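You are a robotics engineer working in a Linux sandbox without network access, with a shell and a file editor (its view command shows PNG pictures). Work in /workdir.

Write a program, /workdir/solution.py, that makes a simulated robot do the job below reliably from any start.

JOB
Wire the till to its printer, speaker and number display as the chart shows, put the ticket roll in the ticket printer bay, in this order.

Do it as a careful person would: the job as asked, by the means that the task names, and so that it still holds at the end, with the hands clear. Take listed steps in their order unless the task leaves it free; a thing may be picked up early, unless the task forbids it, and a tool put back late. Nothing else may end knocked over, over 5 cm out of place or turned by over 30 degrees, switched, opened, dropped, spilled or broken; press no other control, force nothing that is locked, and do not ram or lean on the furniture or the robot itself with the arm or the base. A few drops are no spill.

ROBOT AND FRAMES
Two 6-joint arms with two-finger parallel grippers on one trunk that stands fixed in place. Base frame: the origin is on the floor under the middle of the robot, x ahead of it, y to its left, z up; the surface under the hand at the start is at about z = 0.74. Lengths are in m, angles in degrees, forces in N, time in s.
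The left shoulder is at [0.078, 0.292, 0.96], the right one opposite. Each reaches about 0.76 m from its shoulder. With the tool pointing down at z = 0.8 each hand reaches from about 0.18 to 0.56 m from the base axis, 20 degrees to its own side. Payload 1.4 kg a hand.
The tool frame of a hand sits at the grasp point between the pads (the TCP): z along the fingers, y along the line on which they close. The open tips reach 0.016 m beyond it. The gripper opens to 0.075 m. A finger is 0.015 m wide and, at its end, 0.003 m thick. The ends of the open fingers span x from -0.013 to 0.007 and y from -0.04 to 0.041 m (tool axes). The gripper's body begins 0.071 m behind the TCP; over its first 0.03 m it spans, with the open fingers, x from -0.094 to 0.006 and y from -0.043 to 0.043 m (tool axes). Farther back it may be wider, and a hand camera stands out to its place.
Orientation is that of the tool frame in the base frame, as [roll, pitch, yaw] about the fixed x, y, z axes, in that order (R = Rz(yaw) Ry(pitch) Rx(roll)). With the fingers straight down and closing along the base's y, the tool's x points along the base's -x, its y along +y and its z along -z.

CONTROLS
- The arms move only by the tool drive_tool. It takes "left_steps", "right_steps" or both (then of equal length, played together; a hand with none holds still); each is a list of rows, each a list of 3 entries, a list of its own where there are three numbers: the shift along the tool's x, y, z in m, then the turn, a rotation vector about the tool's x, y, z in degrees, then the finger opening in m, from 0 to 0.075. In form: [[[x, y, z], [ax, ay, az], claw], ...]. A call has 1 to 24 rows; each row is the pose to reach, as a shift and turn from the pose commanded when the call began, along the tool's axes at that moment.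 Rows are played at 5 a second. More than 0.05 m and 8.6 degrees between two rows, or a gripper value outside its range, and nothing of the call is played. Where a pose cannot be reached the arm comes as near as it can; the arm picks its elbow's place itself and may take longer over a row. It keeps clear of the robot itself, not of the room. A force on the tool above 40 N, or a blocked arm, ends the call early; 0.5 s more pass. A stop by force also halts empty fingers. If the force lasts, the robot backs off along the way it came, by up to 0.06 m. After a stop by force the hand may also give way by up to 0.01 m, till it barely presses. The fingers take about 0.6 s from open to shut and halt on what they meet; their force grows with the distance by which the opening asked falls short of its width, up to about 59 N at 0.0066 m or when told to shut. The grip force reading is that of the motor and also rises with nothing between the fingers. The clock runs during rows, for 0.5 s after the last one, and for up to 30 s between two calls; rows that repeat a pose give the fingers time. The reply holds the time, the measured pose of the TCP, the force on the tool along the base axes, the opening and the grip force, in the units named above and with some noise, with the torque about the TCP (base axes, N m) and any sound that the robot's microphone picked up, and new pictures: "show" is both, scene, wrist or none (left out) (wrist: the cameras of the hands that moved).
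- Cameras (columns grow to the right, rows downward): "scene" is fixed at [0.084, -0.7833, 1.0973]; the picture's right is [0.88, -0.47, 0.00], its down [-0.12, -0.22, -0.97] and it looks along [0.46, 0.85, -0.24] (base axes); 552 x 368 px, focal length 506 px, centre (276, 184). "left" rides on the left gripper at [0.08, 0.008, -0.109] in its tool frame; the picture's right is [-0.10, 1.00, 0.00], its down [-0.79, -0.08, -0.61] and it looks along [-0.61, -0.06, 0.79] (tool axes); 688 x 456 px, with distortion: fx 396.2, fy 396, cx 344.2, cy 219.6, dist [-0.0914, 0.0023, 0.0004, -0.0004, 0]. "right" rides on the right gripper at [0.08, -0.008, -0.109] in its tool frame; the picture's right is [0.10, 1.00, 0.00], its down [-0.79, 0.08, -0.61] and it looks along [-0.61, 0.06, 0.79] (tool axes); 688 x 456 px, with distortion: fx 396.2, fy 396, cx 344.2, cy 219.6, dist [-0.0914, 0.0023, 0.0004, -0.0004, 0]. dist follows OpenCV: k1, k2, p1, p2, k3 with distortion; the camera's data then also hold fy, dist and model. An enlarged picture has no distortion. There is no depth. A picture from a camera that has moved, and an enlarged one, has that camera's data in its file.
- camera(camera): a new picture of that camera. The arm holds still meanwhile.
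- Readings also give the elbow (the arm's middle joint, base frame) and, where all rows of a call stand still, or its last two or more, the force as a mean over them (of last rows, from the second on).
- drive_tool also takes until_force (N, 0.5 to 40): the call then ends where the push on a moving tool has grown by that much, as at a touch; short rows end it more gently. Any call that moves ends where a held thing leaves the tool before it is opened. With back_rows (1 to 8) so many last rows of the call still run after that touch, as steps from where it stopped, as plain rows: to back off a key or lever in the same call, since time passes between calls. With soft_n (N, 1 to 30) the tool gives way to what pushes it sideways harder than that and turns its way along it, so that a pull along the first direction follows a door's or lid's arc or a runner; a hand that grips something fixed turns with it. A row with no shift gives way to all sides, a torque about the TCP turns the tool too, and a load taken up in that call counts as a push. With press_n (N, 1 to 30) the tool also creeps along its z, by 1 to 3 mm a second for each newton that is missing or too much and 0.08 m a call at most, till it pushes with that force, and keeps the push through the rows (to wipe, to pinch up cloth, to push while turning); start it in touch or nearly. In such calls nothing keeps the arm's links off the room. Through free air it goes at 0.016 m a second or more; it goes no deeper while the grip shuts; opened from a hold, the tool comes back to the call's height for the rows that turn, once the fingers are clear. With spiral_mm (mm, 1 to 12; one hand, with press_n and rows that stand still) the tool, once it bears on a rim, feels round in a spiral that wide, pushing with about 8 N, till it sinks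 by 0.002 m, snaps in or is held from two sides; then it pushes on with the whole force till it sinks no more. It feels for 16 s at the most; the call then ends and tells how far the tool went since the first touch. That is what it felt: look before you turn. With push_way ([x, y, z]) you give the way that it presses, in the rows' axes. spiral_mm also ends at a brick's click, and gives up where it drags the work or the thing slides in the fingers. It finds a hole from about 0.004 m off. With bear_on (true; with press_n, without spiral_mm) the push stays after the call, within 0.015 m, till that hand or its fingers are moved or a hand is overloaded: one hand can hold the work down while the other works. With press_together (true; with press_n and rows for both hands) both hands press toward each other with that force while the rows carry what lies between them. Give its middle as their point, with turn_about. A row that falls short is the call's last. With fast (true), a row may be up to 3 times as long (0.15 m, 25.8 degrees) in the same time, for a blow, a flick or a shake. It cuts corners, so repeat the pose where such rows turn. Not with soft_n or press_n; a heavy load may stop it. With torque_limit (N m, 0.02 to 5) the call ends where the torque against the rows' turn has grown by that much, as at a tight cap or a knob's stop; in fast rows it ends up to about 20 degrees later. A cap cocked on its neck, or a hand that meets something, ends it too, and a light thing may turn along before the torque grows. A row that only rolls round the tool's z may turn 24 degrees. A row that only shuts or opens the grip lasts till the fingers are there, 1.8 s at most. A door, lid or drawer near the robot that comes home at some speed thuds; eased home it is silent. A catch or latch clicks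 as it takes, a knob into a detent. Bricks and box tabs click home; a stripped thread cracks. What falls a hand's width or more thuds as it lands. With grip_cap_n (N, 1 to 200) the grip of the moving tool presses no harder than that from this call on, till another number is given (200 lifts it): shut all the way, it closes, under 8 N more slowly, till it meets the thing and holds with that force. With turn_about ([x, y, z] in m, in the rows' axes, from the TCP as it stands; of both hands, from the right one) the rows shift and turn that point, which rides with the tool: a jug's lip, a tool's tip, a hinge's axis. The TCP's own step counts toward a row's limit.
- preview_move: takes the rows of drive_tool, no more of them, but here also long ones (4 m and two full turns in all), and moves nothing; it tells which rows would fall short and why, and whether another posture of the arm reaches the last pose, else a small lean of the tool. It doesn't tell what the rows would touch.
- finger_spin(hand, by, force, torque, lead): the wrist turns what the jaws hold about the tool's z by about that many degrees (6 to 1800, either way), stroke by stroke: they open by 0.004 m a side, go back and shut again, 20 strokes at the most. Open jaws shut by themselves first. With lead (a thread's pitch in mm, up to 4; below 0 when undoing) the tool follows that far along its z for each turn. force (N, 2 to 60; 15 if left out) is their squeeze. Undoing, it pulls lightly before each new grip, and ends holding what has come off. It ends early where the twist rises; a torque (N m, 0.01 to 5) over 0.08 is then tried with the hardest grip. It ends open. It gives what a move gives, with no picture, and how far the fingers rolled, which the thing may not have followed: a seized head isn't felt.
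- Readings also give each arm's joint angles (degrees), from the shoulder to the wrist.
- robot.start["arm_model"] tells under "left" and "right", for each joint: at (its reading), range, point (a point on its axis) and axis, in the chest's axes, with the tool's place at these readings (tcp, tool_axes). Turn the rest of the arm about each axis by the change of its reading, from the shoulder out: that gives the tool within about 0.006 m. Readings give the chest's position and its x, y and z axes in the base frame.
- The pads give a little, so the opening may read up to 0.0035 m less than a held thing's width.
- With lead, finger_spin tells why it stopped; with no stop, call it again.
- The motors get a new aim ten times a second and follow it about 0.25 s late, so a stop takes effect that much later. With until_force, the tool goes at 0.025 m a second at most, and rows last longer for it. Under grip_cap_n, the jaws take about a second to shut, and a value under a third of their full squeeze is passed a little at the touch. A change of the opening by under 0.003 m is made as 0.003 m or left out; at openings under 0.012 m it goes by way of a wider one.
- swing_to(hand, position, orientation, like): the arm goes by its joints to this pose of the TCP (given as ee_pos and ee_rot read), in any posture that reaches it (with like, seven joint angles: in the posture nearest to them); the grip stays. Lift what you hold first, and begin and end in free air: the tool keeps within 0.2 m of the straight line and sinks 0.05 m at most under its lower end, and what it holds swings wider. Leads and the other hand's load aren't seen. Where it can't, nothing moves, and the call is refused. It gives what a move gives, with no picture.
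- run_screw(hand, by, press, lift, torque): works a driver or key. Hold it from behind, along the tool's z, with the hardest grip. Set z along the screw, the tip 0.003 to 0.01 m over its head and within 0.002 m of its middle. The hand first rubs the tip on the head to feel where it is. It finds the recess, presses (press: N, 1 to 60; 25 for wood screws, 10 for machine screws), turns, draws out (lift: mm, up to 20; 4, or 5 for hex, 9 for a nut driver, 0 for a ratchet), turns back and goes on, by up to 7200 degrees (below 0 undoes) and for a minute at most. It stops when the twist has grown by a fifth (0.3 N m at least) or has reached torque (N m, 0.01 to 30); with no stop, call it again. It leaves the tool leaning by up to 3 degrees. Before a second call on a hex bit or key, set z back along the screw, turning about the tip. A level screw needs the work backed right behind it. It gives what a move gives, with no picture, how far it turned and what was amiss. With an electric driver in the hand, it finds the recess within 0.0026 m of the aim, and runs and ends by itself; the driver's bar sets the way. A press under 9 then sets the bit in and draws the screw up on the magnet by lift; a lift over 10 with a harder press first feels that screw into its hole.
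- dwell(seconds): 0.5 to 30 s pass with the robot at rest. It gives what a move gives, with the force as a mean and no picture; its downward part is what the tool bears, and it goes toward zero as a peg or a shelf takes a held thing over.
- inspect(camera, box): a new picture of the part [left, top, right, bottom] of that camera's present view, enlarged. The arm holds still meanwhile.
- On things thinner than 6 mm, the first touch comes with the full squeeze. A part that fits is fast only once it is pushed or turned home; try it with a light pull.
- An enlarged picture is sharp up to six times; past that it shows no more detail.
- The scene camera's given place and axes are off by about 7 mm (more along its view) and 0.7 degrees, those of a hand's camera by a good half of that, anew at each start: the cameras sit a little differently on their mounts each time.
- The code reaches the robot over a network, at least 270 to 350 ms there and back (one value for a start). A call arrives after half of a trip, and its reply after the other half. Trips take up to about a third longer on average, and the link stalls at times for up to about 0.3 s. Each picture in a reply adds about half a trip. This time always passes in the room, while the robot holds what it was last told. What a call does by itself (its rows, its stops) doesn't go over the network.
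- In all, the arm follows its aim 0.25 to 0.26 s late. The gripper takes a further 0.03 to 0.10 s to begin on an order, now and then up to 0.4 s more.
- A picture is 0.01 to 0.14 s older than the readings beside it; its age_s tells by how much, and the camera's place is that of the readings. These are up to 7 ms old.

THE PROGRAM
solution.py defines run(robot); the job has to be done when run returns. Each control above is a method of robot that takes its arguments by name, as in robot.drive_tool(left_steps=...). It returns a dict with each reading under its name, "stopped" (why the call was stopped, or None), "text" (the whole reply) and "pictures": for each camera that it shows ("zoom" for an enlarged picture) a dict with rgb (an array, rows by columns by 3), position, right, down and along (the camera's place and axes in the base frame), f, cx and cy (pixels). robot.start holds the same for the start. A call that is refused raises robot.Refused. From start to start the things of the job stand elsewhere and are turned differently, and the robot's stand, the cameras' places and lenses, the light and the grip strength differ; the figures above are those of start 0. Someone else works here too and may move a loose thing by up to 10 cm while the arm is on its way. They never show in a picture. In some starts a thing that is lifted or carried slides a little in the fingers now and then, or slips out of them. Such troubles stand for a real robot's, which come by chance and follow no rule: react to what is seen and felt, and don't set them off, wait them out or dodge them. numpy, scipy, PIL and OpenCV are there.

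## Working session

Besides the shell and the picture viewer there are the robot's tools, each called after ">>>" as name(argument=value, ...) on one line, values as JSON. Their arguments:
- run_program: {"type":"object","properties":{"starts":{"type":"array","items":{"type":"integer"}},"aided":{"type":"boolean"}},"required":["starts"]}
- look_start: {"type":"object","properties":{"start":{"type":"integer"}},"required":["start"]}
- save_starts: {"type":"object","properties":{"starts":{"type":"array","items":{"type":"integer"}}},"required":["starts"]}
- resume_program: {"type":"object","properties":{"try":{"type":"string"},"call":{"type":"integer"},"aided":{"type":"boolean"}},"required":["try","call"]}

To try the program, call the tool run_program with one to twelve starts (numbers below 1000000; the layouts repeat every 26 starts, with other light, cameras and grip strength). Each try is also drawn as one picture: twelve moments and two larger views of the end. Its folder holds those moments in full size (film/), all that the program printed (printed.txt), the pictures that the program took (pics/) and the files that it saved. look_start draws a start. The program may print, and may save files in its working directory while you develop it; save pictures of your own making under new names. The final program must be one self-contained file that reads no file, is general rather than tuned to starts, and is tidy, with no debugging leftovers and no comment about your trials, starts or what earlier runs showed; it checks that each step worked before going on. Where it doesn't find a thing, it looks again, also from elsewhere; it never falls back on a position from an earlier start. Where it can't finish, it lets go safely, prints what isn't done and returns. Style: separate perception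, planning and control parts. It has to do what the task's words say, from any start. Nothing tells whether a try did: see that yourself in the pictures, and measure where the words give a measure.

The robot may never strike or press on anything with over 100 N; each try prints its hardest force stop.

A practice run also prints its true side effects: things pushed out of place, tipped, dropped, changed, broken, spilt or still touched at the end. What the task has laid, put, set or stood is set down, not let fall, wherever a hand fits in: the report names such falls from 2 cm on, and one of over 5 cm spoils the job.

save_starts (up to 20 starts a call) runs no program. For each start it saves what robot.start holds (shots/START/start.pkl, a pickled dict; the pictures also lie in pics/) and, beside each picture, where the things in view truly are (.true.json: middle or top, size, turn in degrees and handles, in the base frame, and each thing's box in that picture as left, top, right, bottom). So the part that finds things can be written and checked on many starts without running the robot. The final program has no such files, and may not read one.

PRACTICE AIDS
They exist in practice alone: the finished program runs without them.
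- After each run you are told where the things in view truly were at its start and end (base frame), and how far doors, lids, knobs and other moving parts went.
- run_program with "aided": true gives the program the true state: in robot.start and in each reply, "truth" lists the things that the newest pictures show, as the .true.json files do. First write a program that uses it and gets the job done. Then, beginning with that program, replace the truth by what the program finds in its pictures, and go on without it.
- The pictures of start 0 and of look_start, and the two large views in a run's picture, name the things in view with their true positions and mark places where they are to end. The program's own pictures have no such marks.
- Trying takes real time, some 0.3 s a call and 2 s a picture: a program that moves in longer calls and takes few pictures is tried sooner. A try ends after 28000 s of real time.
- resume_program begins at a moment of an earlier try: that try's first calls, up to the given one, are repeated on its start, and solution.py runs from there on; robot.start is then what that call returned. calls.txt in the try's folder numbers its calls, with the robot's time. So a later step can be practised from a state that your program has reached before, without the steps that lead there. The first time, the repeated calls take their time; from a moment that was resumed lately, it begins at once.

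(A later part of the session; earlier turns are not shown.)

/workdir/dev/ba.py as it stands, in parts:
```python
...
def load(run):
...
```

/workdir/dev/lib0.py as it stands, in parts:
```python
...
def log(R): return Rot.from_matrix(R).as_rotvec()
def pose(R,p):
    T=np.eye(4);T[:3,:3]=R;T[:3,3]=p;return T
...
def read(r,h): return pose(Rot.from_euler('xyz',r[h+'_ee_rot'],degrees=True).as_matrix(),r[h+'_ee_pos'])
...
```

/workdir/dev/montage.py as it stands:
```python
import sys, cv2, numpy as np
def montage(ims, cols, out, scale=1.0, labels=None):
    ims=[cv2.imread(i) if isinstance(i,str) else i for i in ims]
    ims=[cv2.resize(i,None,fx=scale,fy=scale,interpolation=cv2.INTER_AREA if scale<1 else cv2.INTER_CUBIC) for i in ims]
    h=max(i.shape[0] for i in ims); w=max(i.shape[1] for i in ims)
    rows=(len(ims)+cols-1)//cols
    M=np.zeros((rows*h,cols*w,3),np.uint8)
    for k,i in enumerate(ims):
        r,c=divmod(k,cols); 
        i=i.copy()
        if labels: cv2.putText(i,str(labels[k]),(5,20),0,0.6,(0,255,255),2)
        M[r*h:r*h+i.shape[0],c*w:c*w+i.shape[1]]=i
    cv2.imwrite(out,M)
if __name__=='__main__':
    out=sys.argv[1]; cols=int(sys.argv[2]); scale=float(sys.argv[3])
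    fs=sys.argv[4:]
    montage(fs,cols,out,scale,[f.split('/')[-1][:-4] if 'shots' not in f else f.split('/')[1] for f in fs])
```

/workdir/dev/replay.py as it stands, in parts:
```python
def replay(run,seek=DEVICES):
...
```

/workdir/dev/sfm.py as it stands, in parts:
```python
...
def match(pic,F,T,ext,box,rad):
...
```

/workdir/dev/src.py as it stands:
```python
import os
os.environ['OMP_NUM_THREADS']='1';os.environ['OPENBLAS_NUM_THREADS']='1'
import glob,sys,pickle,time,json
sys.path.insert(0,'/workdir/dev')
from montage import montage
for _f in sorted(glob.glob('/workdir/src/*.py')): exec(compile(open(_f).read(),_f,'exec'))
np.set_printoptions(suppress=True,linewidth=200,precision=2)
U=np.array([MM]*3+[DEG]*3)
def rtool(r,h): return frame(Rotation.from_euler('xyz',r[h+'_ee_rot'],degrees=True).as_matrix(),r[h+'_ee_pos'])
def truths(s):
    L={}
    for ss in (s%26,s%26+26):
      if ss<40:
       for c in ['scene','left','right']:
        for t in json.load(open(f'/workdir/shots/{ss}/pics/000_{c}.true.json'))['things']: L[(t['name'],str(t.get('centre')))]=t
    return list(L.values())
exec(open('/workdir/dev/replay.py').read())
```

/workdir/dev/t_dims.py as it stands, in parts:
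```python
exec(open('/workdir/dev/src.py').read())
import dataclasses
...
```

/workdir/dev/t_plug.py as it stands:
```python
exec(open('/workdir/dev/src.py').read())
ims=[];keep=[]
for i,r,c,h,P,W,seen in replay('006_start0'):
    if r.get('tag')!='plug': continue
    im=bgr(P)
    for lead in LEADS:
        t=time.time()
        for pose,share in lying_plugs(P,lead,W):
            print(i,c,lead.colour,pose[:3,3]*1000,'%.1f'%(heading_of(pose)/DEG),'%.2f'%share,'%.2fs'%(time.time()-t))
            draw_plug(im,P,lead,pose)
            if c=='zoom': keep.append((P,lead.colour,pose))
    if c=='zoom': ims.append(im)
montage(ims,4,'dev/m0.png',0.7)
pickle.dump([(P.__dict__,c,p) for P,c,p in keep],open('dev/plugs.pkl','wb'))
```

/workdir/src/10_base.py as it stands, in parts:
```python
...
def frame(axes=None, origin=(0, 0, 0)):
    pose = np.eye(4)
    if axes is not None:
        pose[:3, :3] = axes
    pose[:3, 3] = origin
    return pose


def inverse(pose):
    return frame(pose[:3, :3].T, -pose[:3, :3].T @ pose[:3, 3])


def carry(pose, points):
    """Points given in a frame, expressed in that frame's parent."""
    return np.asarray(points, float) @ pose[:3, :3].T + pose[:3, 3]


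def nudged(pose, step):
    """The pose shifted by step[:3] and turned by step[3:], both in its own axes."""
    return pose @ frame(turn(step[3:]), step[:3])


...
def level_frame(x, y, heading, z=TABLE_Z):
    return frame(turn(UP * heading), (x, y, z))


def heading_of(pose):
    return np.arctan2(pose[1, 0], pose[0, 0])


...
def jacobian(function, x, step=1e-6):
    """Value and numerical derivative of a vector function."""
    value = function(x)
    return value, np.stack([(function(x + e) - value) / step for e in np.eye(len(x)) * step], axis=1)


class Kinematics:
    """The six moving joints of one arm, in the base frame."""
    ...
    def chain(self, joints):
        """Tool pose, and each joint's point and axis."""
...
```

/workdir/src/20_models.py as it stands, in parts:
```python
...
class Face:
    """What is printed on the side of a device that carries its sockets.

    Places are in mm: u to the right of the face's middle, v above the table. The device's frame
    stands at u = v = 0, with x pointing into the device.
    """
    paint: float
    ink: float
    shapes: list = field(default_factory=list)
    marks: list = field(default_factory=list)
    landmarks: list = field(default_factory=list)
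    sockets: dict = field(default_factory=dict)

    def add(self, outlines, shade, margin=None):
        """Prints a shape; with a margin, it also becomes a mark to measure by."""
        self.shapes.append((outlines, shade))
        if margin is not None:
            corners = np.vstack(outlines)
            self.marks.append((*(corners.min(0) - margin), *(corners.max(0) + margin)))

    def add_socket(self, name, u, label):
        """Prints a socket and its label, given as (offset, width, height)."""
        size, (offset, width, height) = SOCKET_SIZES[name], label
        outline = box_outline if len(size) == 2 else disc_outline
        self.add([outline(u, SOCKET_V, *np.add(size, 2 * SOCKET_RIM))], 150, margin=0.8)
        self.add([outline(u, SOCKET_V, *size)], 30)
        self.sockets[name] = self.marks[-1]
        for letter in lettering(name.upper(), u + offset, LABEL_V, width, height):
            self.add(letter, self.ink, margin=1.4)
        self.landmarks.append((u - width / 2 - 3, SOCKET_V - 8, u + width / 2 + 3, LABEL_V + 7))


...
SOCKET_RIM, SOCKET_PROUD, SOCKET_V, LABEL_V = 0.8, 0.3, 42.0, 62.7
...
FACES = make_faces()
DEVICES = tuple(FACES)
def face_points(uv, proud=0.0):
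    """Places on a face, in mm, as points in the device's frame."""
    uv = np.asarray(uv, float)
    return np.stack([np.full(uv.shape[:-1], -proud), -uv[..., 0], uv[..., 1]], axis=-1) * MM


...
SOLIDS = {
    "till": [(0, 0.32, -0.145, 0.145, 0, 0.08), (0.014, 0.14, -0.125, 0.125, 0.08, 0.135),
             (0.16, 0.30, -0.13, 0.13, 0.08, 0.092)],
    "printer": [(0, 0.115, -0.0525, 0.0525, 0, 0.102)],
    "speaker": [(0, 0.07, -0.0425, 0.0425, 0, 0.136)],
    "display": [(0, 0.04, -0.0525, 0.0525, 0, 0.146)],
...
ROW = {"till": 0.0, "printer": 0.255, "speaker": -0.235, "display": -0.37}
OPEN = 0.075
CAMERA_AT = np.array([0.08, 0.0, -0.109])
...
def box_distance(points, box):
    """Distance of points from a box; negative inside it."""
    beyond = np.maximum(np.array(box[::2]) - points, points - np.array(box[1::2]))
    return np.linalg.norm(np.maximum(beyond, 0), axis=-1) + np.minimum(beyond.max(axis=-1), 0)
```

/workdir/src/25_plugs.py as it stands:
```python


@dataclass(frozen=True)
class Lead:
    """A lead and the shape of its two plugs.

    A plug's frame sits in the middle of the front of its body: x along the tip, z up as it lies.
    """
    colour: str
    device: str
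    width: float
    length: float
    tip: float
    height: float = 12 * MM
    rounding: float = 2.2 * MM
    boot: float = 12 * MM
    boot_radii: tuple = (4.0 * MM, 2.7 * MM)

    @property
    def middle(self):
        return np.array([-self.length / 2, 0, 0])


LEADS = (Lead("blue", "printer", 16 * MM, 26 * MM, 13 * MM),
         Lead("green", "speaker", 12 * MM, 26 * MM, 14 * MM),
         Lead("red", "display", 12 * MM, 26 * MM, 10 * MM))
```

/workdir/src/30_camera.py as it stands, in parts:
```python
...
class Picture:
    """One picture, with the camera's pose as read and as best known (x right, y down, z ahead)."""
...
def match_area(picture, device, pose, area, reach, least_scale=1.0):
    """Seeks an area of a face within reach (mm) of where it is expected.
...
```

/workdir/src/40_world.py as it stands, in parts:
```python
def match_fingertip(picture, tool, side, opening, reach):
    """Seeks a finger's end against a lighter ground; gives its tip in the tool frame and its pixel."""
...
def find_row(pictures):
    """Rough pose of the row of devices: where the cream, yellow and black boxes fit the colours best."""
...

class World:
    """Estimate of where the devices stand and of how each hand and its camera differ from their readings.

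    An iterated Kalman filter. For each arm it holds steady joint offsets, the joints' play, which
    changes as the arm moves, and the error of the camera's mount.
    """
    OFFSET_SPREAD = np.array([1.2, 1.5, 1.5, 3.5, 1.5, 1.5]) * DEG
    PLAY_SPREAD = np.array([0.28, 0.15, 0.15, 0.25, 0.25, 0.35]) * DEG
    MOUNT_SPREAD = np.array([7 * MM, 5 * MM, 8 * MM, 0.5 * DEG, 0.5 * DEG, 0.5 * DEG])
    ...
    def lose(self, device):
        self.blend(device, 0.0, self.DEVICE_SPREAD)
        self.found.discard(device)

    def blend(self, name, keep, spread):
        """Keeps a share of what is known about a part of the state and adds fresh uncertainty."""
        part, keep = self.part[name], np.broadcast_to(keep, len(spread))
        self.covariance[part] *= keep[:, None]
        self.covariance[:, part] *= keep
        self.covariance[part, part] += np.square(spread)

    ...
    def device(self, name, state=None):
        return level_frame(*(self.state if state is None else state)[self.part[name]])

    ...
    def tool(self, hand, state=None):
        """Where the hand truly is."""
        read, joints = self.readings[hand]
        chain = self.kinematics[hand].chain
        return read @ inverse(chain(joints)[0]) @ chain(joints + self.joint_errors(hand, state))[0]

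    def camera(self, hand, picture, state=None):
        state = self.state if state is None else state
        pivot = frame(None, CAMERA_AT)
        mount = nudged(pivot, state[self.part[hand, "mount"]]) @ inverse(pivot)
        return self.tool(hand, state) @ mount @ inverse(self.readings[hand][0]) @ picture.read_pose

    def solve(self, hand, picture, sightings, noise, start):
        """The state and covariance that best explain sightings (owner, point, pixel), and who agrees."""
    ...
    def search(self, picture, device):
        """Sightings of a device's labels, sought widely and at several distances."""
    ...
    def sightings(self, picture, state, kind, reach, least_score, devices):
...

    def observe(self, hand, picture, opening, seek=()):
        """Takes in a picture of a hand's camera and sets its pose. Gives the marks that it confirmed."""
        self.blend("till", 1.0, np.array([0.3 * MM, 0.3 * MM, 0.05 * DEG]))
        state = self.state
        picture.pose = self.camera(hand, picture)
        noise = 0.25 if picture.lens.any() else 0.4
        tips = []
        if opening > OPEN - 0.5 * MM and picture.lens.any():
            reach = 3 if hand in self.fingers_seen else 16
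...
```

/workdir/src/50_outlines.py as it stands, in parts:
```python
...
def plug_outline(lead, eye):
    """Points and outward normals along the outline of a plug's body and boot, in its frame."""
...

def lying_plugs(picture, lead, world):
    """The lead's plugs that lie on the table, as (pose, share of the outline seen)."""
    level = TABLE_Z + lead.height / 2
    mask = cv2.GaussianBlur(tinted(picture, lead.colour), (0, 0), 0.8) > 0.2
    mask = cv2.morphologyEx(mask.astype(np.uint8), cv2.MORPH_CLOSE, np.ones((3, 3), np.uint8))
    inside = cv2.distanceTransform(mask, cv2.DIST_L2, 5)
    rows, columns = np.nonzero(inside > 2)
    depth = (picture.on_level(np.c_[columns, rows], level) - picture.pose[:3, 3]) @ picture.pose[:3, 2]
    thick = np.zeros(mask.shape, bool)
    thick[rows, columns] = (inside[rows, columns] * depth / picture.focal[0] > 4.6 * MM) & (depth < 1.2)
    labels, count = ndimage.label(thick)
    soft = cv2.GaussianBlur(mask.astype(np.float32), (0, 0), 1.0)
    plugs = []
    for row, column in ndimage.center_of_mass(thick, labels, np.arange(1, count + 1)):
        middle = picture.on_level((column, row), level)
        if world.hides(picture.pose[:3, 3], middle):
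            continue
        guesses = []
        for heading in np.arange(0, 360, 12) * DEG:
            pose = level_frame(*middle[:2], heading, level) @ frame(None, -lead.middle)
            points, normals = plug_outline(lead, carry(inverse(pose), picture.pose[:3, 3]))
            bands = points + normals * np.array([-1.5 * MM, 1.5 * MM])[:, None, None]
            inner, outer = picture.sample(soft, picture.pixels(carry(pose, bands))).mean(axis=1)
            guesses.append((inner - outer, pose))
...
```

View /workdir/dev/m0.png

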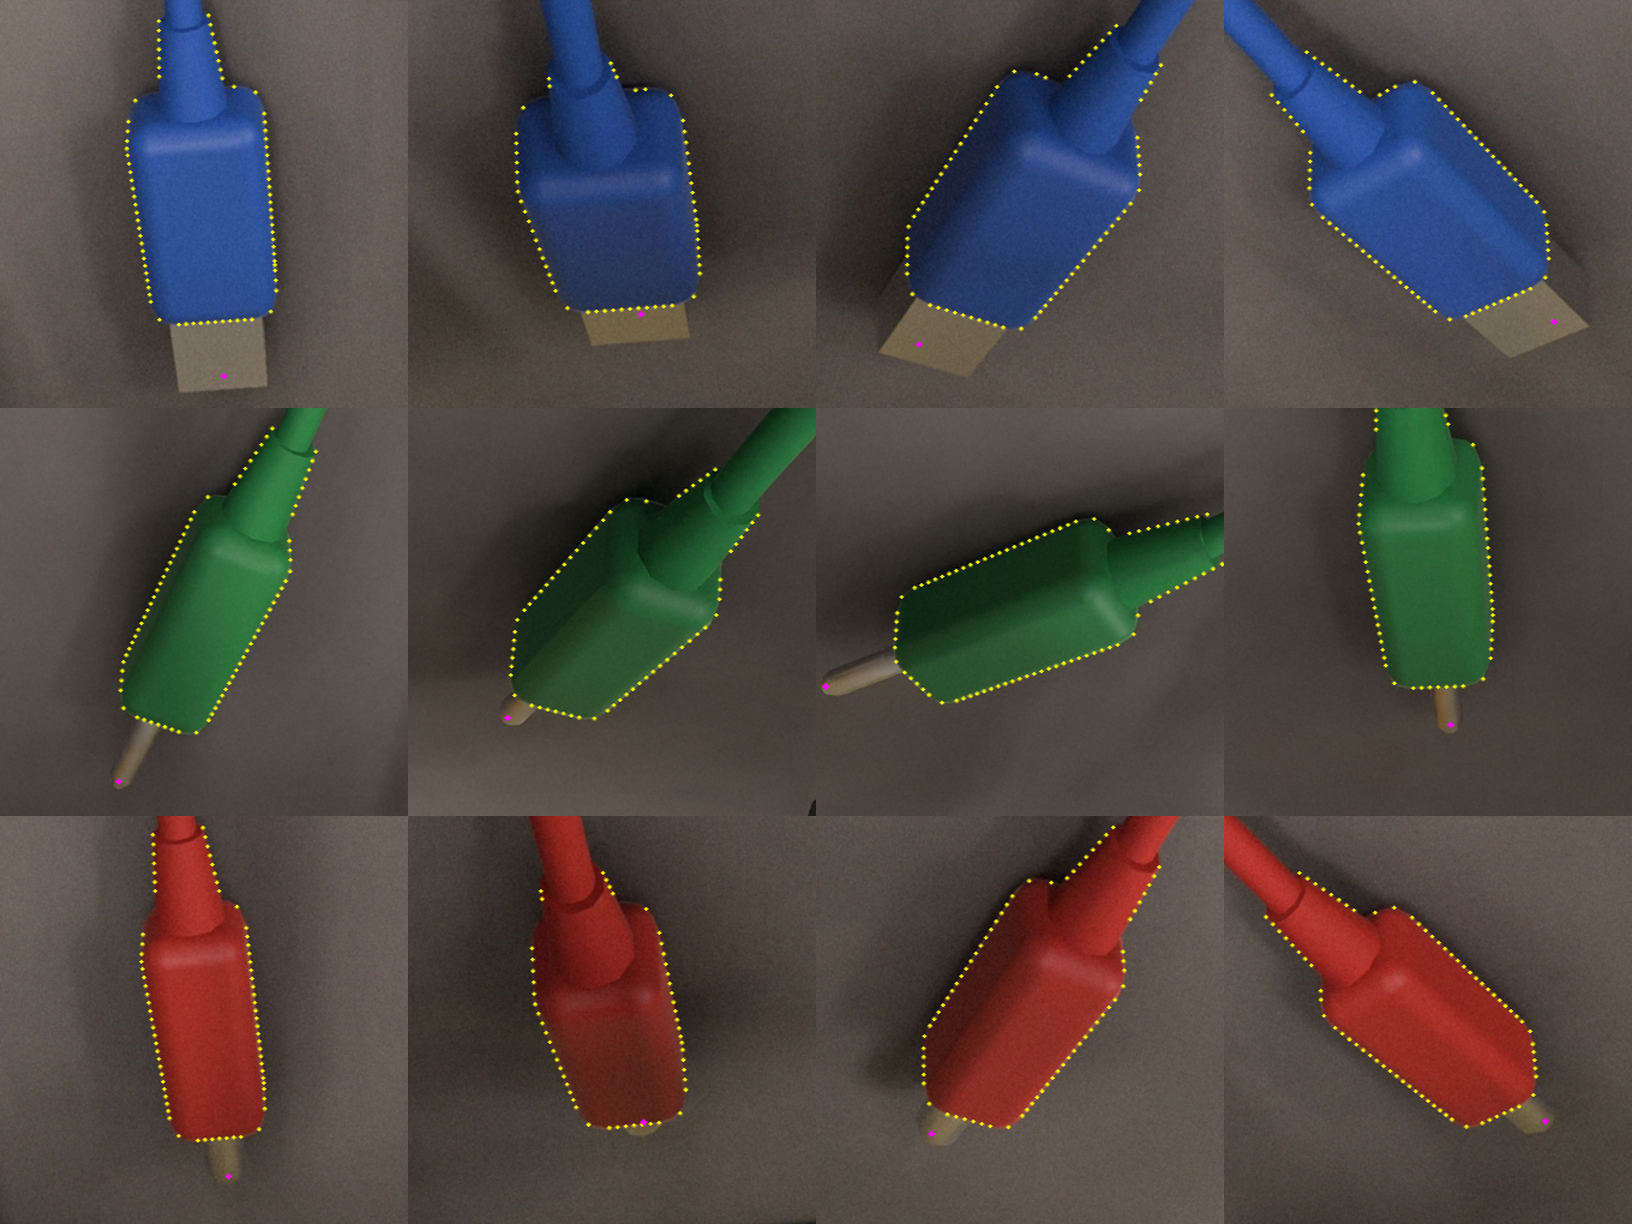

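```bash
cd /workdir; python - <<'E'
p='/workdir/src/40_world.py'
s=open(p).read()
i=s.index('    def observe(self')
s=s[:i]+'''    def doubts(self, hand, picture):
        """For each device, how far it may be from where this camera expects it."""
        def places(state):
            view = inverse(self.camera(hand, picture, state))
            return np.concatenate([carry(view @ self.device(d, state), (0, 0, SOCKET_V * MM)) for d in DEVICES])

        slopes = np.split(jacobian(places, self.state)[1], len(DEVICES))
        return {d: np.sqrt(np.linalg.eigvalsh(s @ self.covariance @ s.T)[-1]) for d, s in zip(DEVICES, slopes)}

    def fingertips(self, hand, picture, opening):
        if opening < OPEN - 0.5 * MM or not picture.lens.any():
            return []
        reach = 3 if hand in self.fingers_seen else 16
        tips = [match_fingertip(picture, self.tool(hand), side, OPEN, reach) for side in (-1, 1)]
        return [("tool", *tip) for tip in tips] if all(tips) else []

    def observe(self, hand, picture, opening):
        """Takes in a picture of a hand's camera and sets its pose. Gives the marks that it confirmed."""
        self.blend("till", 1.0, np.array([0.3 * MM, 0.3 * MM, 0.05 * DEG]))
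        state = self.state
        picture.pose = self.camera(hand, picture)
        noise = 0.25 if picture.lens.any() else 0.4
        tips = self.fingertips(hand, picture, opening)
        doubts = self.doubts(hand, picture)
        rough = self.sightings(picture, state, "landmarks", 16, 0.65, [d for d in DEVICES if doubts[d] < 6 * MM])
        if picture.lens.any():
            rough += [s for d in DEVICES if doubts[d] >= 6 * MM for s in self.search(picture, d)]
        devices = {d for d in DEVICES if doubts[d] < 2 * MM} | {s[0] for s in rough}
        if rough:
            state = self.solve(hand, picture, tips + rough, 1.5 * picture.focal[0] / 400, state)[0]
        for reach, least_score, slack in ((3.4, 0.78, 3), (1.6, 0.8, 1)):
            picture.pose = self.camera(hand, picture, state)
            seen = self.sightings(picture, state, "marks", reach, least_score, devices)
            seen = tips + [s for s in seen if sum(o[0] == s[0] for o in seen) >= (1 if doubts[s[0]] < 2 * MM else 5)]
            if not seen:
                picture.pose = self.camera(hand, picture)
                return []
            state, covariance, agree = self.solve(hand, picture, seen, noise * slack, state)
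        self.state, self.covariance = state, (covariance + covariance.T) / 2
        picture.pose = self.camera(hand, picture)
        seen = [s for s, ok in zip(seen, agree) if ok]
        if sum(s[0] == "tool" for s in seen) == 2:
            self.fingers_seen.add(hand)
        self.found |= {(hand, d) for d in DEVICES if sum(s[0] == d for s in seen) >= 5}
        return [s for s in seen if s[0] != "tool"]
'''
s=s.replace("        self.found.discard(device)\n","        self.found -= {(hand, device) for hand in HANDS}\n")
open(p,'w').write(s)
p='/workdir/src/25_plugs.py'
s=open(p).read()
s=s.replace('26 * MM','28 * MM').replace('boot: float = 12','boot: float = 10').replace('2.7 * MM)','2.8 * MM)').replace('2.2 * MM','2.7 * MM')
open(p,'w').write(s)
E
sed -i 's/,seek=seek if c!=.zoom. else ())/)/' dev/replay.py
cat > dev/t_world.py <<'E'
exec(open('/workdir/dev/src.py').read())
def dump(W):
  for k,v in W.part.items():
    if k[1]=='play': continue
    sc=U if k[1]=='mount' else (np.array([MM,MM,DEG]) if k in DEVICES else DEG)
    print('  ',k,W.state[v]/sc,np.sqrt(np.diag(W.covariance))[v]/sc)
for run in sys.argv[1:]:
  out=''
  for i,r,c,h,P,W,seen in replay(run):
    out+=f"{i}{h[0]}:"+','.join(f"{d[0]}{sum(s[0]==d for s in seen)}" for d in DEVICES if any(s[0]==d for s in seen))+' '
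  print(out);dump(W)
E
python dev/t_world.py 005_start0 005_start26 006_start0
```

```text
0r: 0l: 1l:t12,p8 2l:p8 3l:p8 4l:p8 5l:p8 6l:p8 7l:t11,p8 8l:p8 9l:t11,p8 10l:p8 11l:t29 12l:t14 13l:t13 14l:t14 15l:t25 16l:t14 17l:t21,p8 18l:t15 19l:t27 20l:t12 21l:t30 22l:t16 23l:t23 24l:t17 25l:t28 26l:t16 27l:t24 28l:t19 29l:t21 30l:t13 31r:s7,d10 32r:d9 33r:s10,d10 34r:d9 35r:d8 36r:d8 37r:d10 38r:d10 39r:d8 40r:d8 41r:s20,d9 42r:s16 43r:s20 44r:s16,d5 45r:s9 46r:s6 47r:s20,d10 48r:s18 49r:s13,d8 50r:s12 51r:t4,s9 52r:t2 53r: 54r: 55r: 56r: 57r:s19 58r: 59r:s16 60r: 61l: 62l:p8 63l: 64l: 65l: 66l:p8 67l: 68l:p8 69l: 70l:p8 
   till [521.85  68.17   6.68] [1.83 1.95 0.36]
   printer [527.75 320.35   1.15] [1.06 1.8  0.29]
   speaker [ 518.28 -159.31    2.72] [0.91 1.5  0.25]
   display [ 524.79 -294.19    2.97] [1.04 1.51 0.27]
   ('left', 'offset') [-1.53  0.41  0.35  2.03 -0.04  0.38] [0.22 0.17 0.26 0.17 0.14 0.17]
   ('left', 'mount') [-1.19  0.01  2.83  0.61 -0.64 -0.36] [0.26 0.49 0.24 0.15 0.11 0.13]
   ('right', 'offset') [ 2.94  0.25  0.42  2.62  1.14 -0.17] [0.19 0.17 0.25 0.24 0.2  0.26]
   ('right', 'mount') [ 1.69 -4.04 -2.34  0.39 -0.32  0.83] [0.42 0.7  0.44 0.19 0.16 0.22]
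0r: 0l: 1l:t12,p8 2l:p8 3l:p8 4l:p8 5l:p8 6l:p8 7l:t11,p8 8l:p8 9l:p8 10l:p8 11l:t30,p8 12l:t14 13l:t13 14l:t14 15l:t24 16l:t13 17l:t21,p8 18l:t15 19l:t27 20l:t12 21l:t30 22l:t16 23l:t23 24l:t16 25l:t29 26l:t15 27l:t23 28l:t19 29l:t23 30l:t13 31r:s8,d10 32r:s2,d8 33r:s10,d10 34r:d8 35r:d10 36r:d8 37r:d10 38r:s2,d9 39r:d8 40r:d8 41r:t17,s20,d9 42r:s16 43r:t11,s20 44r:s16 45r:s20 46r:s12 47r:t19,s20,d9 48r:s16 49r:s17 50r:s12 51r:t27,s17 52r:t14 53r:t20 54r:t15 55r:t16 56r:t15 57r:t30,s18 58r:t15 59r:t20 60r:t12 61l: 62l:p8 63l: 64l:p8 65l: 66l:p8 67l: 68l:p8 69l:p8 70l:p8 
   till [516.21  53.26   5.16] [1.54 2.   0.28]
   printer [528.12 308.35  -0.34] [1.08 1.83 0.27]
   speaker [ 524.48 -182.18   -0.19] [1.12 1.75 0.23]
   display [ 523.99 -317.18   -0.01] [1.4  1.74 0.26]
   ('left', 'offset') [-0.07  0.48  0.2   2.07 -0.07  0.38] [0.22 0.17 0.25 0.17 0.14 0.18]
   ('left', 'mount') [ 1.14  1.02  2.71 -0.1  -0.46  0.08] [0.26 0.48 0.24 0.14 0.11 0.13]
   ('right', 'offset') [0.17 0.65 0.04 2.91 1.14 0.51] [0.2  0.2  0.31 0.2  0.13 0.2 ]
   ('right', 'mount') [-4.59  2.52  9.17 -0.08 -0.73 -0.34] [0.3  0.49 0.31 0.14 0.13 0.17]
0r: 0l: 1r: 3r: 5r: 6r: 7r: 8r: 9r: 10l: 11l: 12l: 13l: 14l: 15l: 16l: 17l: 18r: 19r: 20r: 21r: 22r:t14 23r: 24r: 25r: 26l: 27l: 28l: 29l: 30l: 31l: 32l:t6 33l: 34l:t21 35l:t22 36l:t21 37l:t22 38l:t22 39l:t22 40l:t22,p6 41l:t22,p6 42l:t22,p6 43l:t23 44l:t23,p6 45l:t22,p6 46l:t22,p6 47l:t22,p6 48l:t23 49l:t23,p5 50l:t21,p5 51l:t21,p5 52l:t21,p5 53l:t21,p5 54l:t21,p6 55l:t23,p6 56l:t23,p6 57l:t23,p6 58l:t23,p6 59l:t23,p6 60l:t23,p6 61l:t23,p6 62l:t23,p6 63l:t23,p6 64l:t23,p6 65l:t23,p6 66l:t22,p6 67l:t22,p6 68l:t22,p6 69l:t21,p6 70l:t20,p6 71l:t20,p6 72l:t20,p6 73l:t21,p6 74l:t22,p6 75l:t22,p6 76l:t22,p6 77l:t22,p5 78l:t22,p5 79l:t23,p5 80l:t23,p4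 81l:t23,p4 82l:t22,p5 83l:t22,p6 84l:t22,p6 85l:t22,p6 86l:t22,p6 87l:t22,p6 88l:t22,p6 89l:t22,p6 90l:t22,p6 91l:t22,p6 92l:t23,p6 93l:t23,p6 94l:t22,p6 
   till [526.24  43.22   7.73] [3.09 4.89 0.73]
   printer [525.52 298.41   2.58] [3.96 4.86 0.73]
   speaker [ 537.25 -184.78   -2.5 ] [30. 40.  8.]
   display [ 531.36 -319.65   -2.5 ] [30. 40.  8.]
   ('left', 'offset') [ 1.18  2.04 -2.84  4.    1.21  2.86] [0.51 0.51 0.85 0.59 0.49 0.65]
   ('left', 'mount') [-1.66 -3.84  2.35 -0.71 -0.46 -0.93] [0.73 1.14 0.59 0.36 0.32 0.27]
   ('right', 'offset') [-1.97  0.47  0.41  1.8   0.57 -3.81] [0.55 0.6  1.07 0.95 0.59 0.86]
   ('right', 'mount') [ 1.06 -6.78 -2.95 -0.47  0.01  0.29] [1.06 1.26 0.76 0.39 0.46 0.27]
```

```bash
cd /workdir; python - <<'E'
p='/workdir/src/40_world.py'
s=open(p).read()
i=s.index('class World:')
s=s[:i]+'''class Bearings:
    """One hand's estimate of where the devices stand, and of how it and its camera differ from their readings.

    An iterated Kalman filter over the devices' places, the joints' steady offsets, their play, which
    changes as the arm moves, and the error of the camera's mount. An offset of the first joint only
    turns all that this hand sees and does alike, so it is left at zero.
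    """
    SPREADS = {"offset": np.array([0.01, 1.5, 1.5, 3.5, 1.5, 1.5]) * DEG,
               "play": np.array([0.28, 0.15, 0.15, 0.25, 0.25, 0.35]) * DEG,
               "mount": np.array([7 * MM, 5 * MM, 8 * MM, 0.5 * DEG, 0.5 * DEG, 0.5 * DEG]),
               **{device: np.array([0.03, 0.04, 8 * DEG]) for device in DEVICES}}

    def __init__(self, kinematics, row):
        self.kinematics = kinematics
        ends = np.cumsum([len(s) for s in self.SPREADS.values()])
        self.part = {name: np.arange(end - len(s), end) for (name, s), end in zip(self.SPREADS.items(), ends)}
        self.state = np.zeros(ends[-1])
        self.covariance = np.diag(np.concatenate(list(self.SPREADS.values())) ** 2)
        self.joints = self.read = self.slip = None
        self.found = set()
        self.fingers_seen = False
        for device in DEVICES:
            self.expect(device, row @ frame(None, (0, ROW[device], 0)))

    def expect(self, device, pose):
        """Forgets what is known of a device, but for a rough place."""
        self.state[self.part[device]] = (*pose[:2, 3], heading_of(pose))
        self.blend(device, 0.0, self.SPREADS[device])
        self.found.discard(device)

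    def learn_from(self, other):
        for device in other.found - self.found:
            self.expect(device, other.device(device))

    def blend(self, name, keep, spread):
        """Keeps a share of what is known about a part of the state and adds fresh uncertainty."""
        part, keep = self.part[name], np.broadcast_to(keep, len(spread))
        self.covariance[part] *= keep[:, None]
        self.covariance[:, part] *= keep
        self.covariance[part, part] += np.square(spread)

    def note_reading(self, read, joints):
        if self.joints is not None:
            keep = np.exp(-np.abs(joints - self.joints) / (0.5 * DEG))
            self.state[self.part["play"]] *= keep
            self.blend("play", keep, self.SPREADS["play"] * np.sqrt(1 - keep ** 2))
        self.read, self.joints = read, joints
        self.slip = read @ inverse(self.kinematics.chain(joints)[0])

    def device(self, name, state=None):
        return level_frame(*(self.state if state is None else state)[self.part[name]])

    def socket(self, device, name):
        """Frame at the mouth of a socket, x pointing into it."""
        area = FACES[device].sockets[name]
        return self.device(device) @ frame(None, face_points(np.add(area[:2], area[2:]) / 2, SOCKET_PROUD))

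    def clearance(self, points):
        """Distance of each point from the nearest device; negative inside one."""
        distances = []
        for device, boxes in SOLIDS.items():
            local = carry(inverse(self.device(device)), points)
            distances += [box_distance(local, box) for box in boxes]
        return np.min(distances, axis=0)

    def hides(self, eye, point):
        return self.clearance(np.linspace(eye, point, 60)).min() < 0

    def joint_errors(self, state=None):
        state = self.state if state is None else state
        return state[self.part["offset"]] + state[self.part["play"]]

    def tool(self, state=None):
        """Where the hand truly is."""
        return self.slip @ self.kinematics.chain(self.joints + self.joint_errors(state))[0]

    def camera(self, picture, state=None):
        state = self.state if state is None else state
        pivot = frame(None, CAMERA_AT)
        mount = nudged(pivot, state[self.part["mount"]]) @ inverse(pivot)
        return self.tool(state) @ mount @ inverse(self.read) @ picture.read_pose

    def solve(self, picture, sightings, noise, start):
        """The state and covariance that best explain sightings (owner, point, pixel), and who agrees."""
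        owners = np.array([s[0] for s in sightings])
        points, pixels = (np.array([s[i] for s in sightings]) for i in (1, 2))
        noise = np.where(owners == "tool", 2 * noise, noise)[:, None]
        active = np.concatenate([part for name, part in self.part.items() if name not in DEVICES or name in owners])
        state = start.copy()

        def misfit(values):
            trial = state.copy()
            trial[active] = values
            placed = np.empty_like(points)
            for owner in set(owners):
                pose = self.tool(trial) if owner == "tool" else self.device(owner, trial)
                placed[owners == owner] = carry(pose, points[owners == owner])
            return ((picture.pixels(placed, self.camera(picture, trial)) - pixels) / noise).ravel()

        prior = np.linalg.inv(self.covariance)
        for tolerance in (100, 30, 10, 4, 2.5, 2.5):
            error, slope = jacobian(misfit, state[active])
            distance = np.linalg.norm(error.reshape(-1, 2), axis=1)
            weight = np.repeat(1 / (1 + (distance / tolerance) ** 2) ** 2, 2)
            information, pull = prior.copy(), prior @ (state - self.state)
            information[np.ix_(active, active)] += slope.T @ (slope * weight[:, None])
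            pull[active] += slope.T @ (weight * error)
            state -= np.linalg.solve(information, pull)
        return state, np.linalg.inv(information), distance < 4

    def doubts(self, picture):
        """For each device, how far it may be from where this camera expects it."""
        def places(state):
            view = inverse(self.camera(picture, state))
            return np.concatenate([carry(view @ self.device(d, state), (0, 0, SOCKET_V * MM)) for d in DEVICES])

        slopes = np.split(jacobian(places, self.state)[1], len(DEVICES))
        return {d: np.sqrt(np.linalg.eigvalsh(s @ self.covariance @ s.T)[-1]) for d, s in zip(DEVICES, slopes)}

    def search(self, picture, device):
        """Sightings of a device's labels, sought widely and at several distances."""
        best = []
        for depth, twist in itertools.product(np.arange(-0.06, 0.061, 0.02), (-8 * DEG, 0, 8 * DEG)):
            pose = nudged(self.device(device), (depth, 0, 0, 0, 0, twist))
            found = [match_area(picture, device, pose, area, 60, 0.6) for area in FACES[device].landmarks]
            found = [f for f in found if f and f[2] > 0.66]
            best = max(best, found, key=lambda group: sum(f[2] - 0.5 for f in group))
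        return [(device, *f[:2]) for f in best]

    def sightings(self, picture, state, device, areas, reach, least_score, least_scale):
        pose = self.device(device, state)
        matches = [match_area(picture, device, pose, area, reach, least_scale) for area in areas]
        return [(device, *match[:2]) for match in matches if match and match[2] > least_score]

    def fingertips(self, picture, opening):
        if opening < OPEN - 0.5 * MM or not picture.lens.any():
            return []
        tips = [match_fingertip(picture, self.tool(), side, OPEN, 3 if self.fingers_seen else 16) for side in (-1, 1)]
        return [("tool", *tip) for tip in tips] if all(tips) else []

    def observe(self, picture, opening):
        """Takes in a picture of the hand's camera and sets its pose. Gives the marks that it confirmed."""
        self.blend("till", 1.0, np.array([0.3 * MM, 0.3 * MM, 0.05 * DEG]))
        state = self.state
        picture.pose = self.camera(picture)
        noise = 0.25 if picture.lens.any() else 0.4
        tips, doubts, rough = self.fingertips(picture, opening), self.doubts(picture), []
        for device, face in FACES.items():
            if doubts[device] < 6 * MM:
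                rough += self.sightings(picture, state, device, face.landmarks, 16, 0.66, 0.6)
            elif picture.lens.any():
                rough += self.search(picture, device)
        sure = {device for device in DEVICES if doubts[device] < 2 * MM}
        if rough:
            state = self.solve(picture, tips + rough, 1.5 * picture.focal[0] / 400, state)[0]
        for reach, slack in ((3.4, 3), (1.6, 1)):
            picture.pose, seen = self.camera(picture, state), list(tips)
            for device in sure | {s[0] for s in rough}:
                letters = self.sightings(picture, state, device, FACES[device].letters, reach, 0.8, 1.1)
                if len(letters) >= 5 or device in sure:
                    seen += letters + self.sightings(picture, state, device, FACES[device].marks, reach, 0.8, 1.1)
            if not seen:
                picture.pose = self.camera(picture)
                return []
            state, covariance, agree = self.solve(picture, seen, noise * slack, state)
        self.state, self.covariance = state, (covariance + covariance.T) / 2
        picture.pose = self.camera(picture)
        seen = [s for s, ok in zip(seen, agree) if ok]
        self.fingers_seen |= sum(s[0] == "tool" for s in seen) == 2
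        self.found |= {device for device in DEVICES if sum(s[0] == device for s in seen) >= 5}
        return [s for s in seen if s[0] != "tool"]
'''
open(p,'w').write(s)
p='/workdir/src/20_models.py'
s=open(p).read()
s=s.replace('''    marks: list = field(default_factory=list)
''','''    marks: list = field(default_factory=list)
    letters: list = field(default_factory=list)
''')
s=s.replace('''            self.add(letter, self.ink, margin=1.4)
''','''            self.add(letter, self.ink, margin=1.4)
            self.letters.append(self.marks.pop())
''')
open(p,'w').write(s)
E
cat > dev/replay.py <<'E'
def replay(run):
  L=pickle.load(open(f'/workdir/runs/{run}/log.pkl','rb'))
  kin={h:Kinematics(L[0],h) for h in HANDS}
  pics=[Picture(L[0]['pictures'][c]) for c in ('scene','left','right')]
  row,sc=find_row(pics); B={h:Bearings(kin[h],row) for h in HANDS}
  for i,r in enumerate(L):
    if 'left_ee_pos' in r:
      for h in HANDS: B[h].note_reading(rtool(r,h),np.radians(r[h+'_joint angles'])[kin[h].moving])
      last=r
    for c,d in r.get('pictures',{}).items():
      if c=='scene' or (c=='zoom' and r.get('tag')=='side'): continue
      h=c if c!='zoom' else min(HANDS,key=lambda h:np.linalg.norm(np.subtract(last[h+'_ee_pos'],d['position'])))
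      P=Picture(d)
      B[h].learn_from(B['left' if h=='right' else 'right'])
      seen=B[h].observe(P,last[h+'_width'])
      yield i,r,c,h,P,B,seen
def bgr(P): return np.ascontiguousarray(P.rgb[...,::-1].astype(np.uint8))
def dots(im,px,col=(0,255,255),r=1):
    for p in px: cv2.circle(im,(int(round(p[0]*16)),int(round(p[1]*16))),int(r*16),col,-1,cv2.LINE_AA,4)
def draw_plug(im,P,lead,pose,col=(0,255,255),r=1):
    pts,_=plug_outline(lead,carry(inverse(pose),P.pose[:3,3]))
    dots(im,P.pixels(carry(pose,pts)),col,r)
    dots(im,P.pixels(carry(pose,[[lead.tip,0,0]])),(255,0,255),2*r)
def dump(W):
  for k,v in W.part.items():
    if k=='play' or (k in DEVICES and k not in W.found): continue
    sc=U if k=='mount' else (np.array([MM,MM,DEG]) if k in DEVICES else DEG)
    print('  ',k,W.state[v]/sc,np.sqrt(np.diag(W.covariance))[v]/sc)
E
cat > dev/t_world.py <<'E'
exec(open('/workdir/dev/src.py').read())
for run in sys.argv[1:]:
  out=''
  for i,r,c,h,P,B,seen in replay(run):
    if i>62: continue
    out+=f"{i}{h[0]}:"+','.join(f"{d[0]}{sum(s[0]==d for s in seen)}" for d in DEVICES if any(s[0]==d for s in seen))+' '
  print(out)
  for h in HANDS: dump(B[h])
E
time python dev/t_world.py 005_start0 005_start26 006_start0
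```

```text
0r: 0l: 1l:t12,p8 2l:p8 3l:p8 4l:p8 5l:p8 6l:p8 7l:t12,p8 8l:p8 9l:t11,p8 10l:p8 11l:t32 12l:t14 13l:t13 14l:t14 15l:t25 16l:t14 17l:t33,p8 18l:t15 19l:t27 20l:t12 21l:t30 22l:t16 23l:t24 24l:t17 25l:t28 26l:t16 27l:t30 28l:t19 29l:t21 30l:t13 31r:s7,d10 32r:d9 33r:s10,d10 34r:d8 35r:d8 36r:d2 37r:d10 38r:d10 39r:d8 40r:d8 41r:t17,s20,d9 42r:s16 43r:t11,s20 44r:s16,d5 45r:s20 46r:s16 47r:t21,s20,d10 48r:s18 49r:s13,d8 50r:s12 51r:t28,s19 52r:t14 53r:t19 54r:t14,s1 55r:t18 56r:t16 57r:t29,s19 58r:t15 59r:t20,s16 60r:t12 61l: 62l:p8 
   offset [ 0.    0.63  0.02  2.06 -0.09  0.27] [0.01 0.18 0.27 0.17 0.14 0.17]
   mount [-1.31  0.    2.81  0.6  -0.6  -0.36] [0.26 0.51 0.24 0.15 0.11 0.13]
   till [517.15  52.47   5.06] [1.47 1.35 0.24]
   printer [529.31 307.26  -0.52] [1.13 0.81 0.21]
   offset [ 0.    0.33  0.25  2.94  1.12 -0.16] [0.01 0.21 0.31 0.21 0.16 0.25]
   mount [ 2.09 -4.2  -2.06  0.37 -0.51  0.75] [0.36 0.61 0.41 0.16 0.13 0.21]
   till [516.88  51.31   5.07] [1.34 0.93 0.16]
   speaker [ 524.85 -184.15   -0.28] [1.29 0.93 0.17]
   display [ 524.11 -319.18   -0.14] [1.41 0.93 0.22]
0r: 0l: 1l:t12,p8 2l:p8 3l:p8 4l:p8 5l:p8 6l:p8 7l:t12,p8 8l:p8 9l:p8 10l:p8 11l:t33,p8 12l:t14 13l:t13 14l:t14 15l:t24 16l:t13 17l:t33,p8 18l:t15 19l:t27 20l:t12 21l:t30 22l:t16 23l:t24 24l:t16 25l:t29 26l:t15 27l:t30 28l:t19 29l:t23 30l:t13 31r:s8,d10 32r:s2,d8 33r:s10,d10 34r:d8 35r:d10 36r:d8 37r:d10 38r:s2,d9 39r:d8 40r:d8 41r:t17,s20,d9 42r:s16 43r:t11,s20 44r:s16 45r:s20 46r:s12 47r:t20,s20,d9 48r:s16 49r:s17 50r:s12 51r:t27,s17 52r:t14 53r:t20 54r:t15 55r:t17 56r:t15 57r:t30,s18 58r:t15 59r:t20 60r:t12 61l: 62l:p8 
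   offset [-0.    0.45  0.26  2.06 -0.06  0.39] [0.01 0.17 0.26 0.17 0.15 0.18]
   mount [ 1.16  1.09  2.7  -0.08 -0.46  0.09] [0.26 0.51 0.23 0.15 0.11 0.13]
   till [516.4   53.3    5.13] [1.45 1.35 0.24]
   printer [527.88 307.87  -0.41] [1.07 0.81 0.2 ]
   offset [0.   0.63 0.07 2.91 1.15 0.51] [0.01 0.21 0.31 0.2  0.13 0.2 ]
   mount [-4.59  2.49  9.19 -0.09 -0.73 -0.35] [0.3  0.5  0.31 0.15 0.13 0.17]
   till [517.12  51.86   5.  ] [1.34 0.89 0.16]
   speaker [ 524.72 -183.6    -0.36] [1.28 0.85 0.17]
   display [ 523.83 -318.6    -0.18] [1.39 0.85 0.21]
0r: 0l: 1r: 3r: 5r: 6r: 7r: 8r: 9r: 10l:t13 11l: 12l:t12 13l: 14l:t19 15l: 16l: 17l: 18r: 19r: 20r:t24 21r: 22r:t15 23r: 24r: 25r: 26l: 27l: 28l: 29l: 30l:t19 31l: 32l:t24 33l: 34l:t21 35l:t22 36l:t21 37l:t22 38l:t22 39l:t22 40l:t22 41l:t22 42l:t22 43l:t23 44l:t23 45l:t22 46l:t22 47l:t22 48l:t23 49l:t23 50l:t21 51l:t21 52l:t21 53l:t21 54l:t21 55l:t23 56l:t23 57l:t23 58l:t23 59l:t23 60l:t23 61l:t23 62l:t23 
   offset [0.   0.52 0.25 1.59 0.1  0.41] [0.01 0.43 0.74 0.37 0.2  0.39]
   mount [-2.17 -0.76  2.14  0.3  -0.25 -0.43] [0.39 0.76 0.48 0.23 0.16 0.23]
   till [518.66  52.44   5.44] [2.53 2.   0.44]
   offset [-0.    0.45  0.44  2.3   1.38 -1.05] [0.01 0.71 1.27 0.86 0.4  0.96]
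   mount [ 1.48 -4.9  -2.99  0.11 -0.12  0.63] [0.79 1.27 0.62 0.39 0.34 0.28]
   till [517.27  52.39   5.9 ] [3.58 4.34 1.06]
real	1m45.265s
user	1m40.740s
sys	0m3.151s
```

```bash
cd /workdir; sed -i 's/for i,r,c,h,P,W,seen in replay(.006_start0.):/for i,r,c,h,P,B,seen in replay("006_start0"):\n    W=B[h]\n    if i>33: break/' dev/t_plug.py; sed -i 's/world.hides/bearings.hides/; s/def lying_plugs(picture, lead, world)/def lying_plugs(picture, lead, bearings)/' src/50_outlines.py; python dev/t_plug.py | awk '{printf "%s | ", $0} NR%3==0{print ""}'; python dev/t_dims.py
```

```text
10 left blue [435.99 134.27 744.13] -12.4 0.95 0.12s | 10 left green [419.64 -16.92 742.85] -26.1 0.99 0.11s | 11 zoom blue [436.71 133.96 742.77] -12.6 0.99 0.10s | 
12 left blue [434.79 133.16 743.29] -12.1 0.98 0.11s | 12 left red [456.85  62.46 741.97] 3.0 0.91 0.11s | 13 zoom blue [434.98 133.14 743.05] -11.9 0.98 0.10s | 
14 left blue [434.79 132.73 743.16] -11.4 0.97 0.17s | 14 left blue [469.04 298.1  743.99] -11.5 0.95 0.17s | 14 left red [453.88  64.26 743.13] 3.8 0.95 0.11s | 
15 zoom blue [435.85 133.05 742.35] -11.7 0.99 0.10s | 16 left blue [435.4  132.12 743.05] -12.3 0.97 0.11s | 16 left green [419.06 -18.2  744.02] -26.0 0.93 0.17s | 
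16 left green [ 363.37 -135.29  744.51] -25.2 0.84 0.17s | 16 left red [454.93  62.82 742.95] 6.6 0.77 0.23s | 17 zoom blue [436.27 131.3  742.21] -11.7 0.99 0.11s | 
18 right green [428.32  -3.3  745.51] -24.6 0.99 0.15s | 18 right red [467.85  82.35 747.32] 4.2 0.94 0.09s | 19 zoom green [428.21  -3.31 745.81] -24.5 1.00 0.09s | 
20 right green [418.46 -19.09 742.19] -24.6 0.98 0.16s | 20 right red [453.41  64.84 742.04] 4.6 0.94 0.13s | 21 zoom green [419.57 -19.16 741.71] -24.8 1.00 0.09s | 
22 right blue [431.71 132.04 743.56] -11.9 0.96 0.14s | 22 right blue [463.63 293.88 744.91] -18.9 0.91 0.14s | 22 right green [419.07 -17.89 742.  ] -24.7 1.00 0.10s | 
23 zoom green [419.91 -17.5  741.34] -24.9 1.00 0.09s | 24 right green [413.93 -16.92 742.97] -24.2 1.00 0.14s | 24 right green [ 361.   -136.08  742.67] -24.6 0.99 0.14s | 
24 right red [449.74  65.65 741.04] 5.2 0.95 0.14s | 24 right red [ 484.13 -272.8   743.8 ] 19.3 0.80 0.14s | 25 zoom green [414.36 -17.17 742.48] -24.2 0.95 0.10s | 
26 left blue [433.88 132.97 742.38] -12.1 0.98 0.09s | 26 left green [417.57 -17.26 743.88] -25.4 0.91 0.10s | 26 left red [452.07  64.66 743.81] 4.4 0.80 0.09s | 
27 zoom red [453.12  64.43 742.03] 4.2 0.97 0.10s | 28 left blue [435.37 132.53 743.74] -11.2 0.95 0.09s | 28 left green [420.67 -20.33 743.86] -24.6 0.96 0.09s | 
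28 left red [454.49  63.32 743.79] 3.6 0.88 0.09s | 29 zoom red [454.35  63.48 743.97] 4.3 1.00 0.10s | 30 left blue [433.85 133.84 743.44] -11.5 0.94 0.16s | 
30 left blue [467.93 297.78 744.44] -11.9 0.85 0.16s | 30 left red [453.85  65.87 742.28] 4.5 0.91 0.10s | 31 zoom red [453.67  65.8  742.45] 4.6 0.96 0.10s | 
32 left green [419.   -17.79 742.68] -25.2 0.96 0.10s | 32 left red [454.45  64.84 742.04] 4.5 0.97 0.15s | 32 left red [ 482.76 -270.8   744.56] 34.9 0.71 0.15s | 
33 zoom red [455.12  64.47 741.56] 4.6 1.00 0.10s | blue [27.9   2.95  3.96  2.8  11.86] 0.039054301057422434
[-0.06 -0.01  0.4   0.11 -0.94  0.  ] 1.0 0.03424658522167667
[-0.48  0.03  0.43  0.41 -0.86  0.11] 1.0 0.039283172796511785
[-1.21 -0.7   1.25  0.35 -0.09 -0.12] 1.0 0.04493996903106714
[-1.22  0.86  1.26 -0.5  -0.04  0.  ] 1.0 0.03695073265194762
green [28.04  3.06  4.04  2.83 11.96] 0.0318576532280814
[-0.8  -0.34  1.44 -0.13  0.01 -0.02] 1.0 0.028170995539920883
[-1.72 -0.7   1.02 -0.62  0.31  0.3 ] 1.0 0.045714522822671376
[-1.05 -1.68  1.53  0.85  0.61  0.58] 1.0 0.02372898066273947
[ 0.53 -0.04 -0.06  1.5  -1.63  0.21] 0.9333333333333333 0.02476192978940238
red [28.31  3.01  3.95  2.78 11.62] 0.051178161828387865
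[ 0.59 -0.03 -0.31  1.07 -0.43  0.03] 1.0 0.04457739920891575
[-0.38  0.03  0.53  1.16 -0.62  0.03] 1.0 0.05504815627011408
[-1.64 -0.7   1.54 -1.13  1.85  1.14] 1.0 0.04458779740369671
[-1.85  1.19  1.81  1.32  1.91 -1.39] 1.0 0.05891775017978521
```

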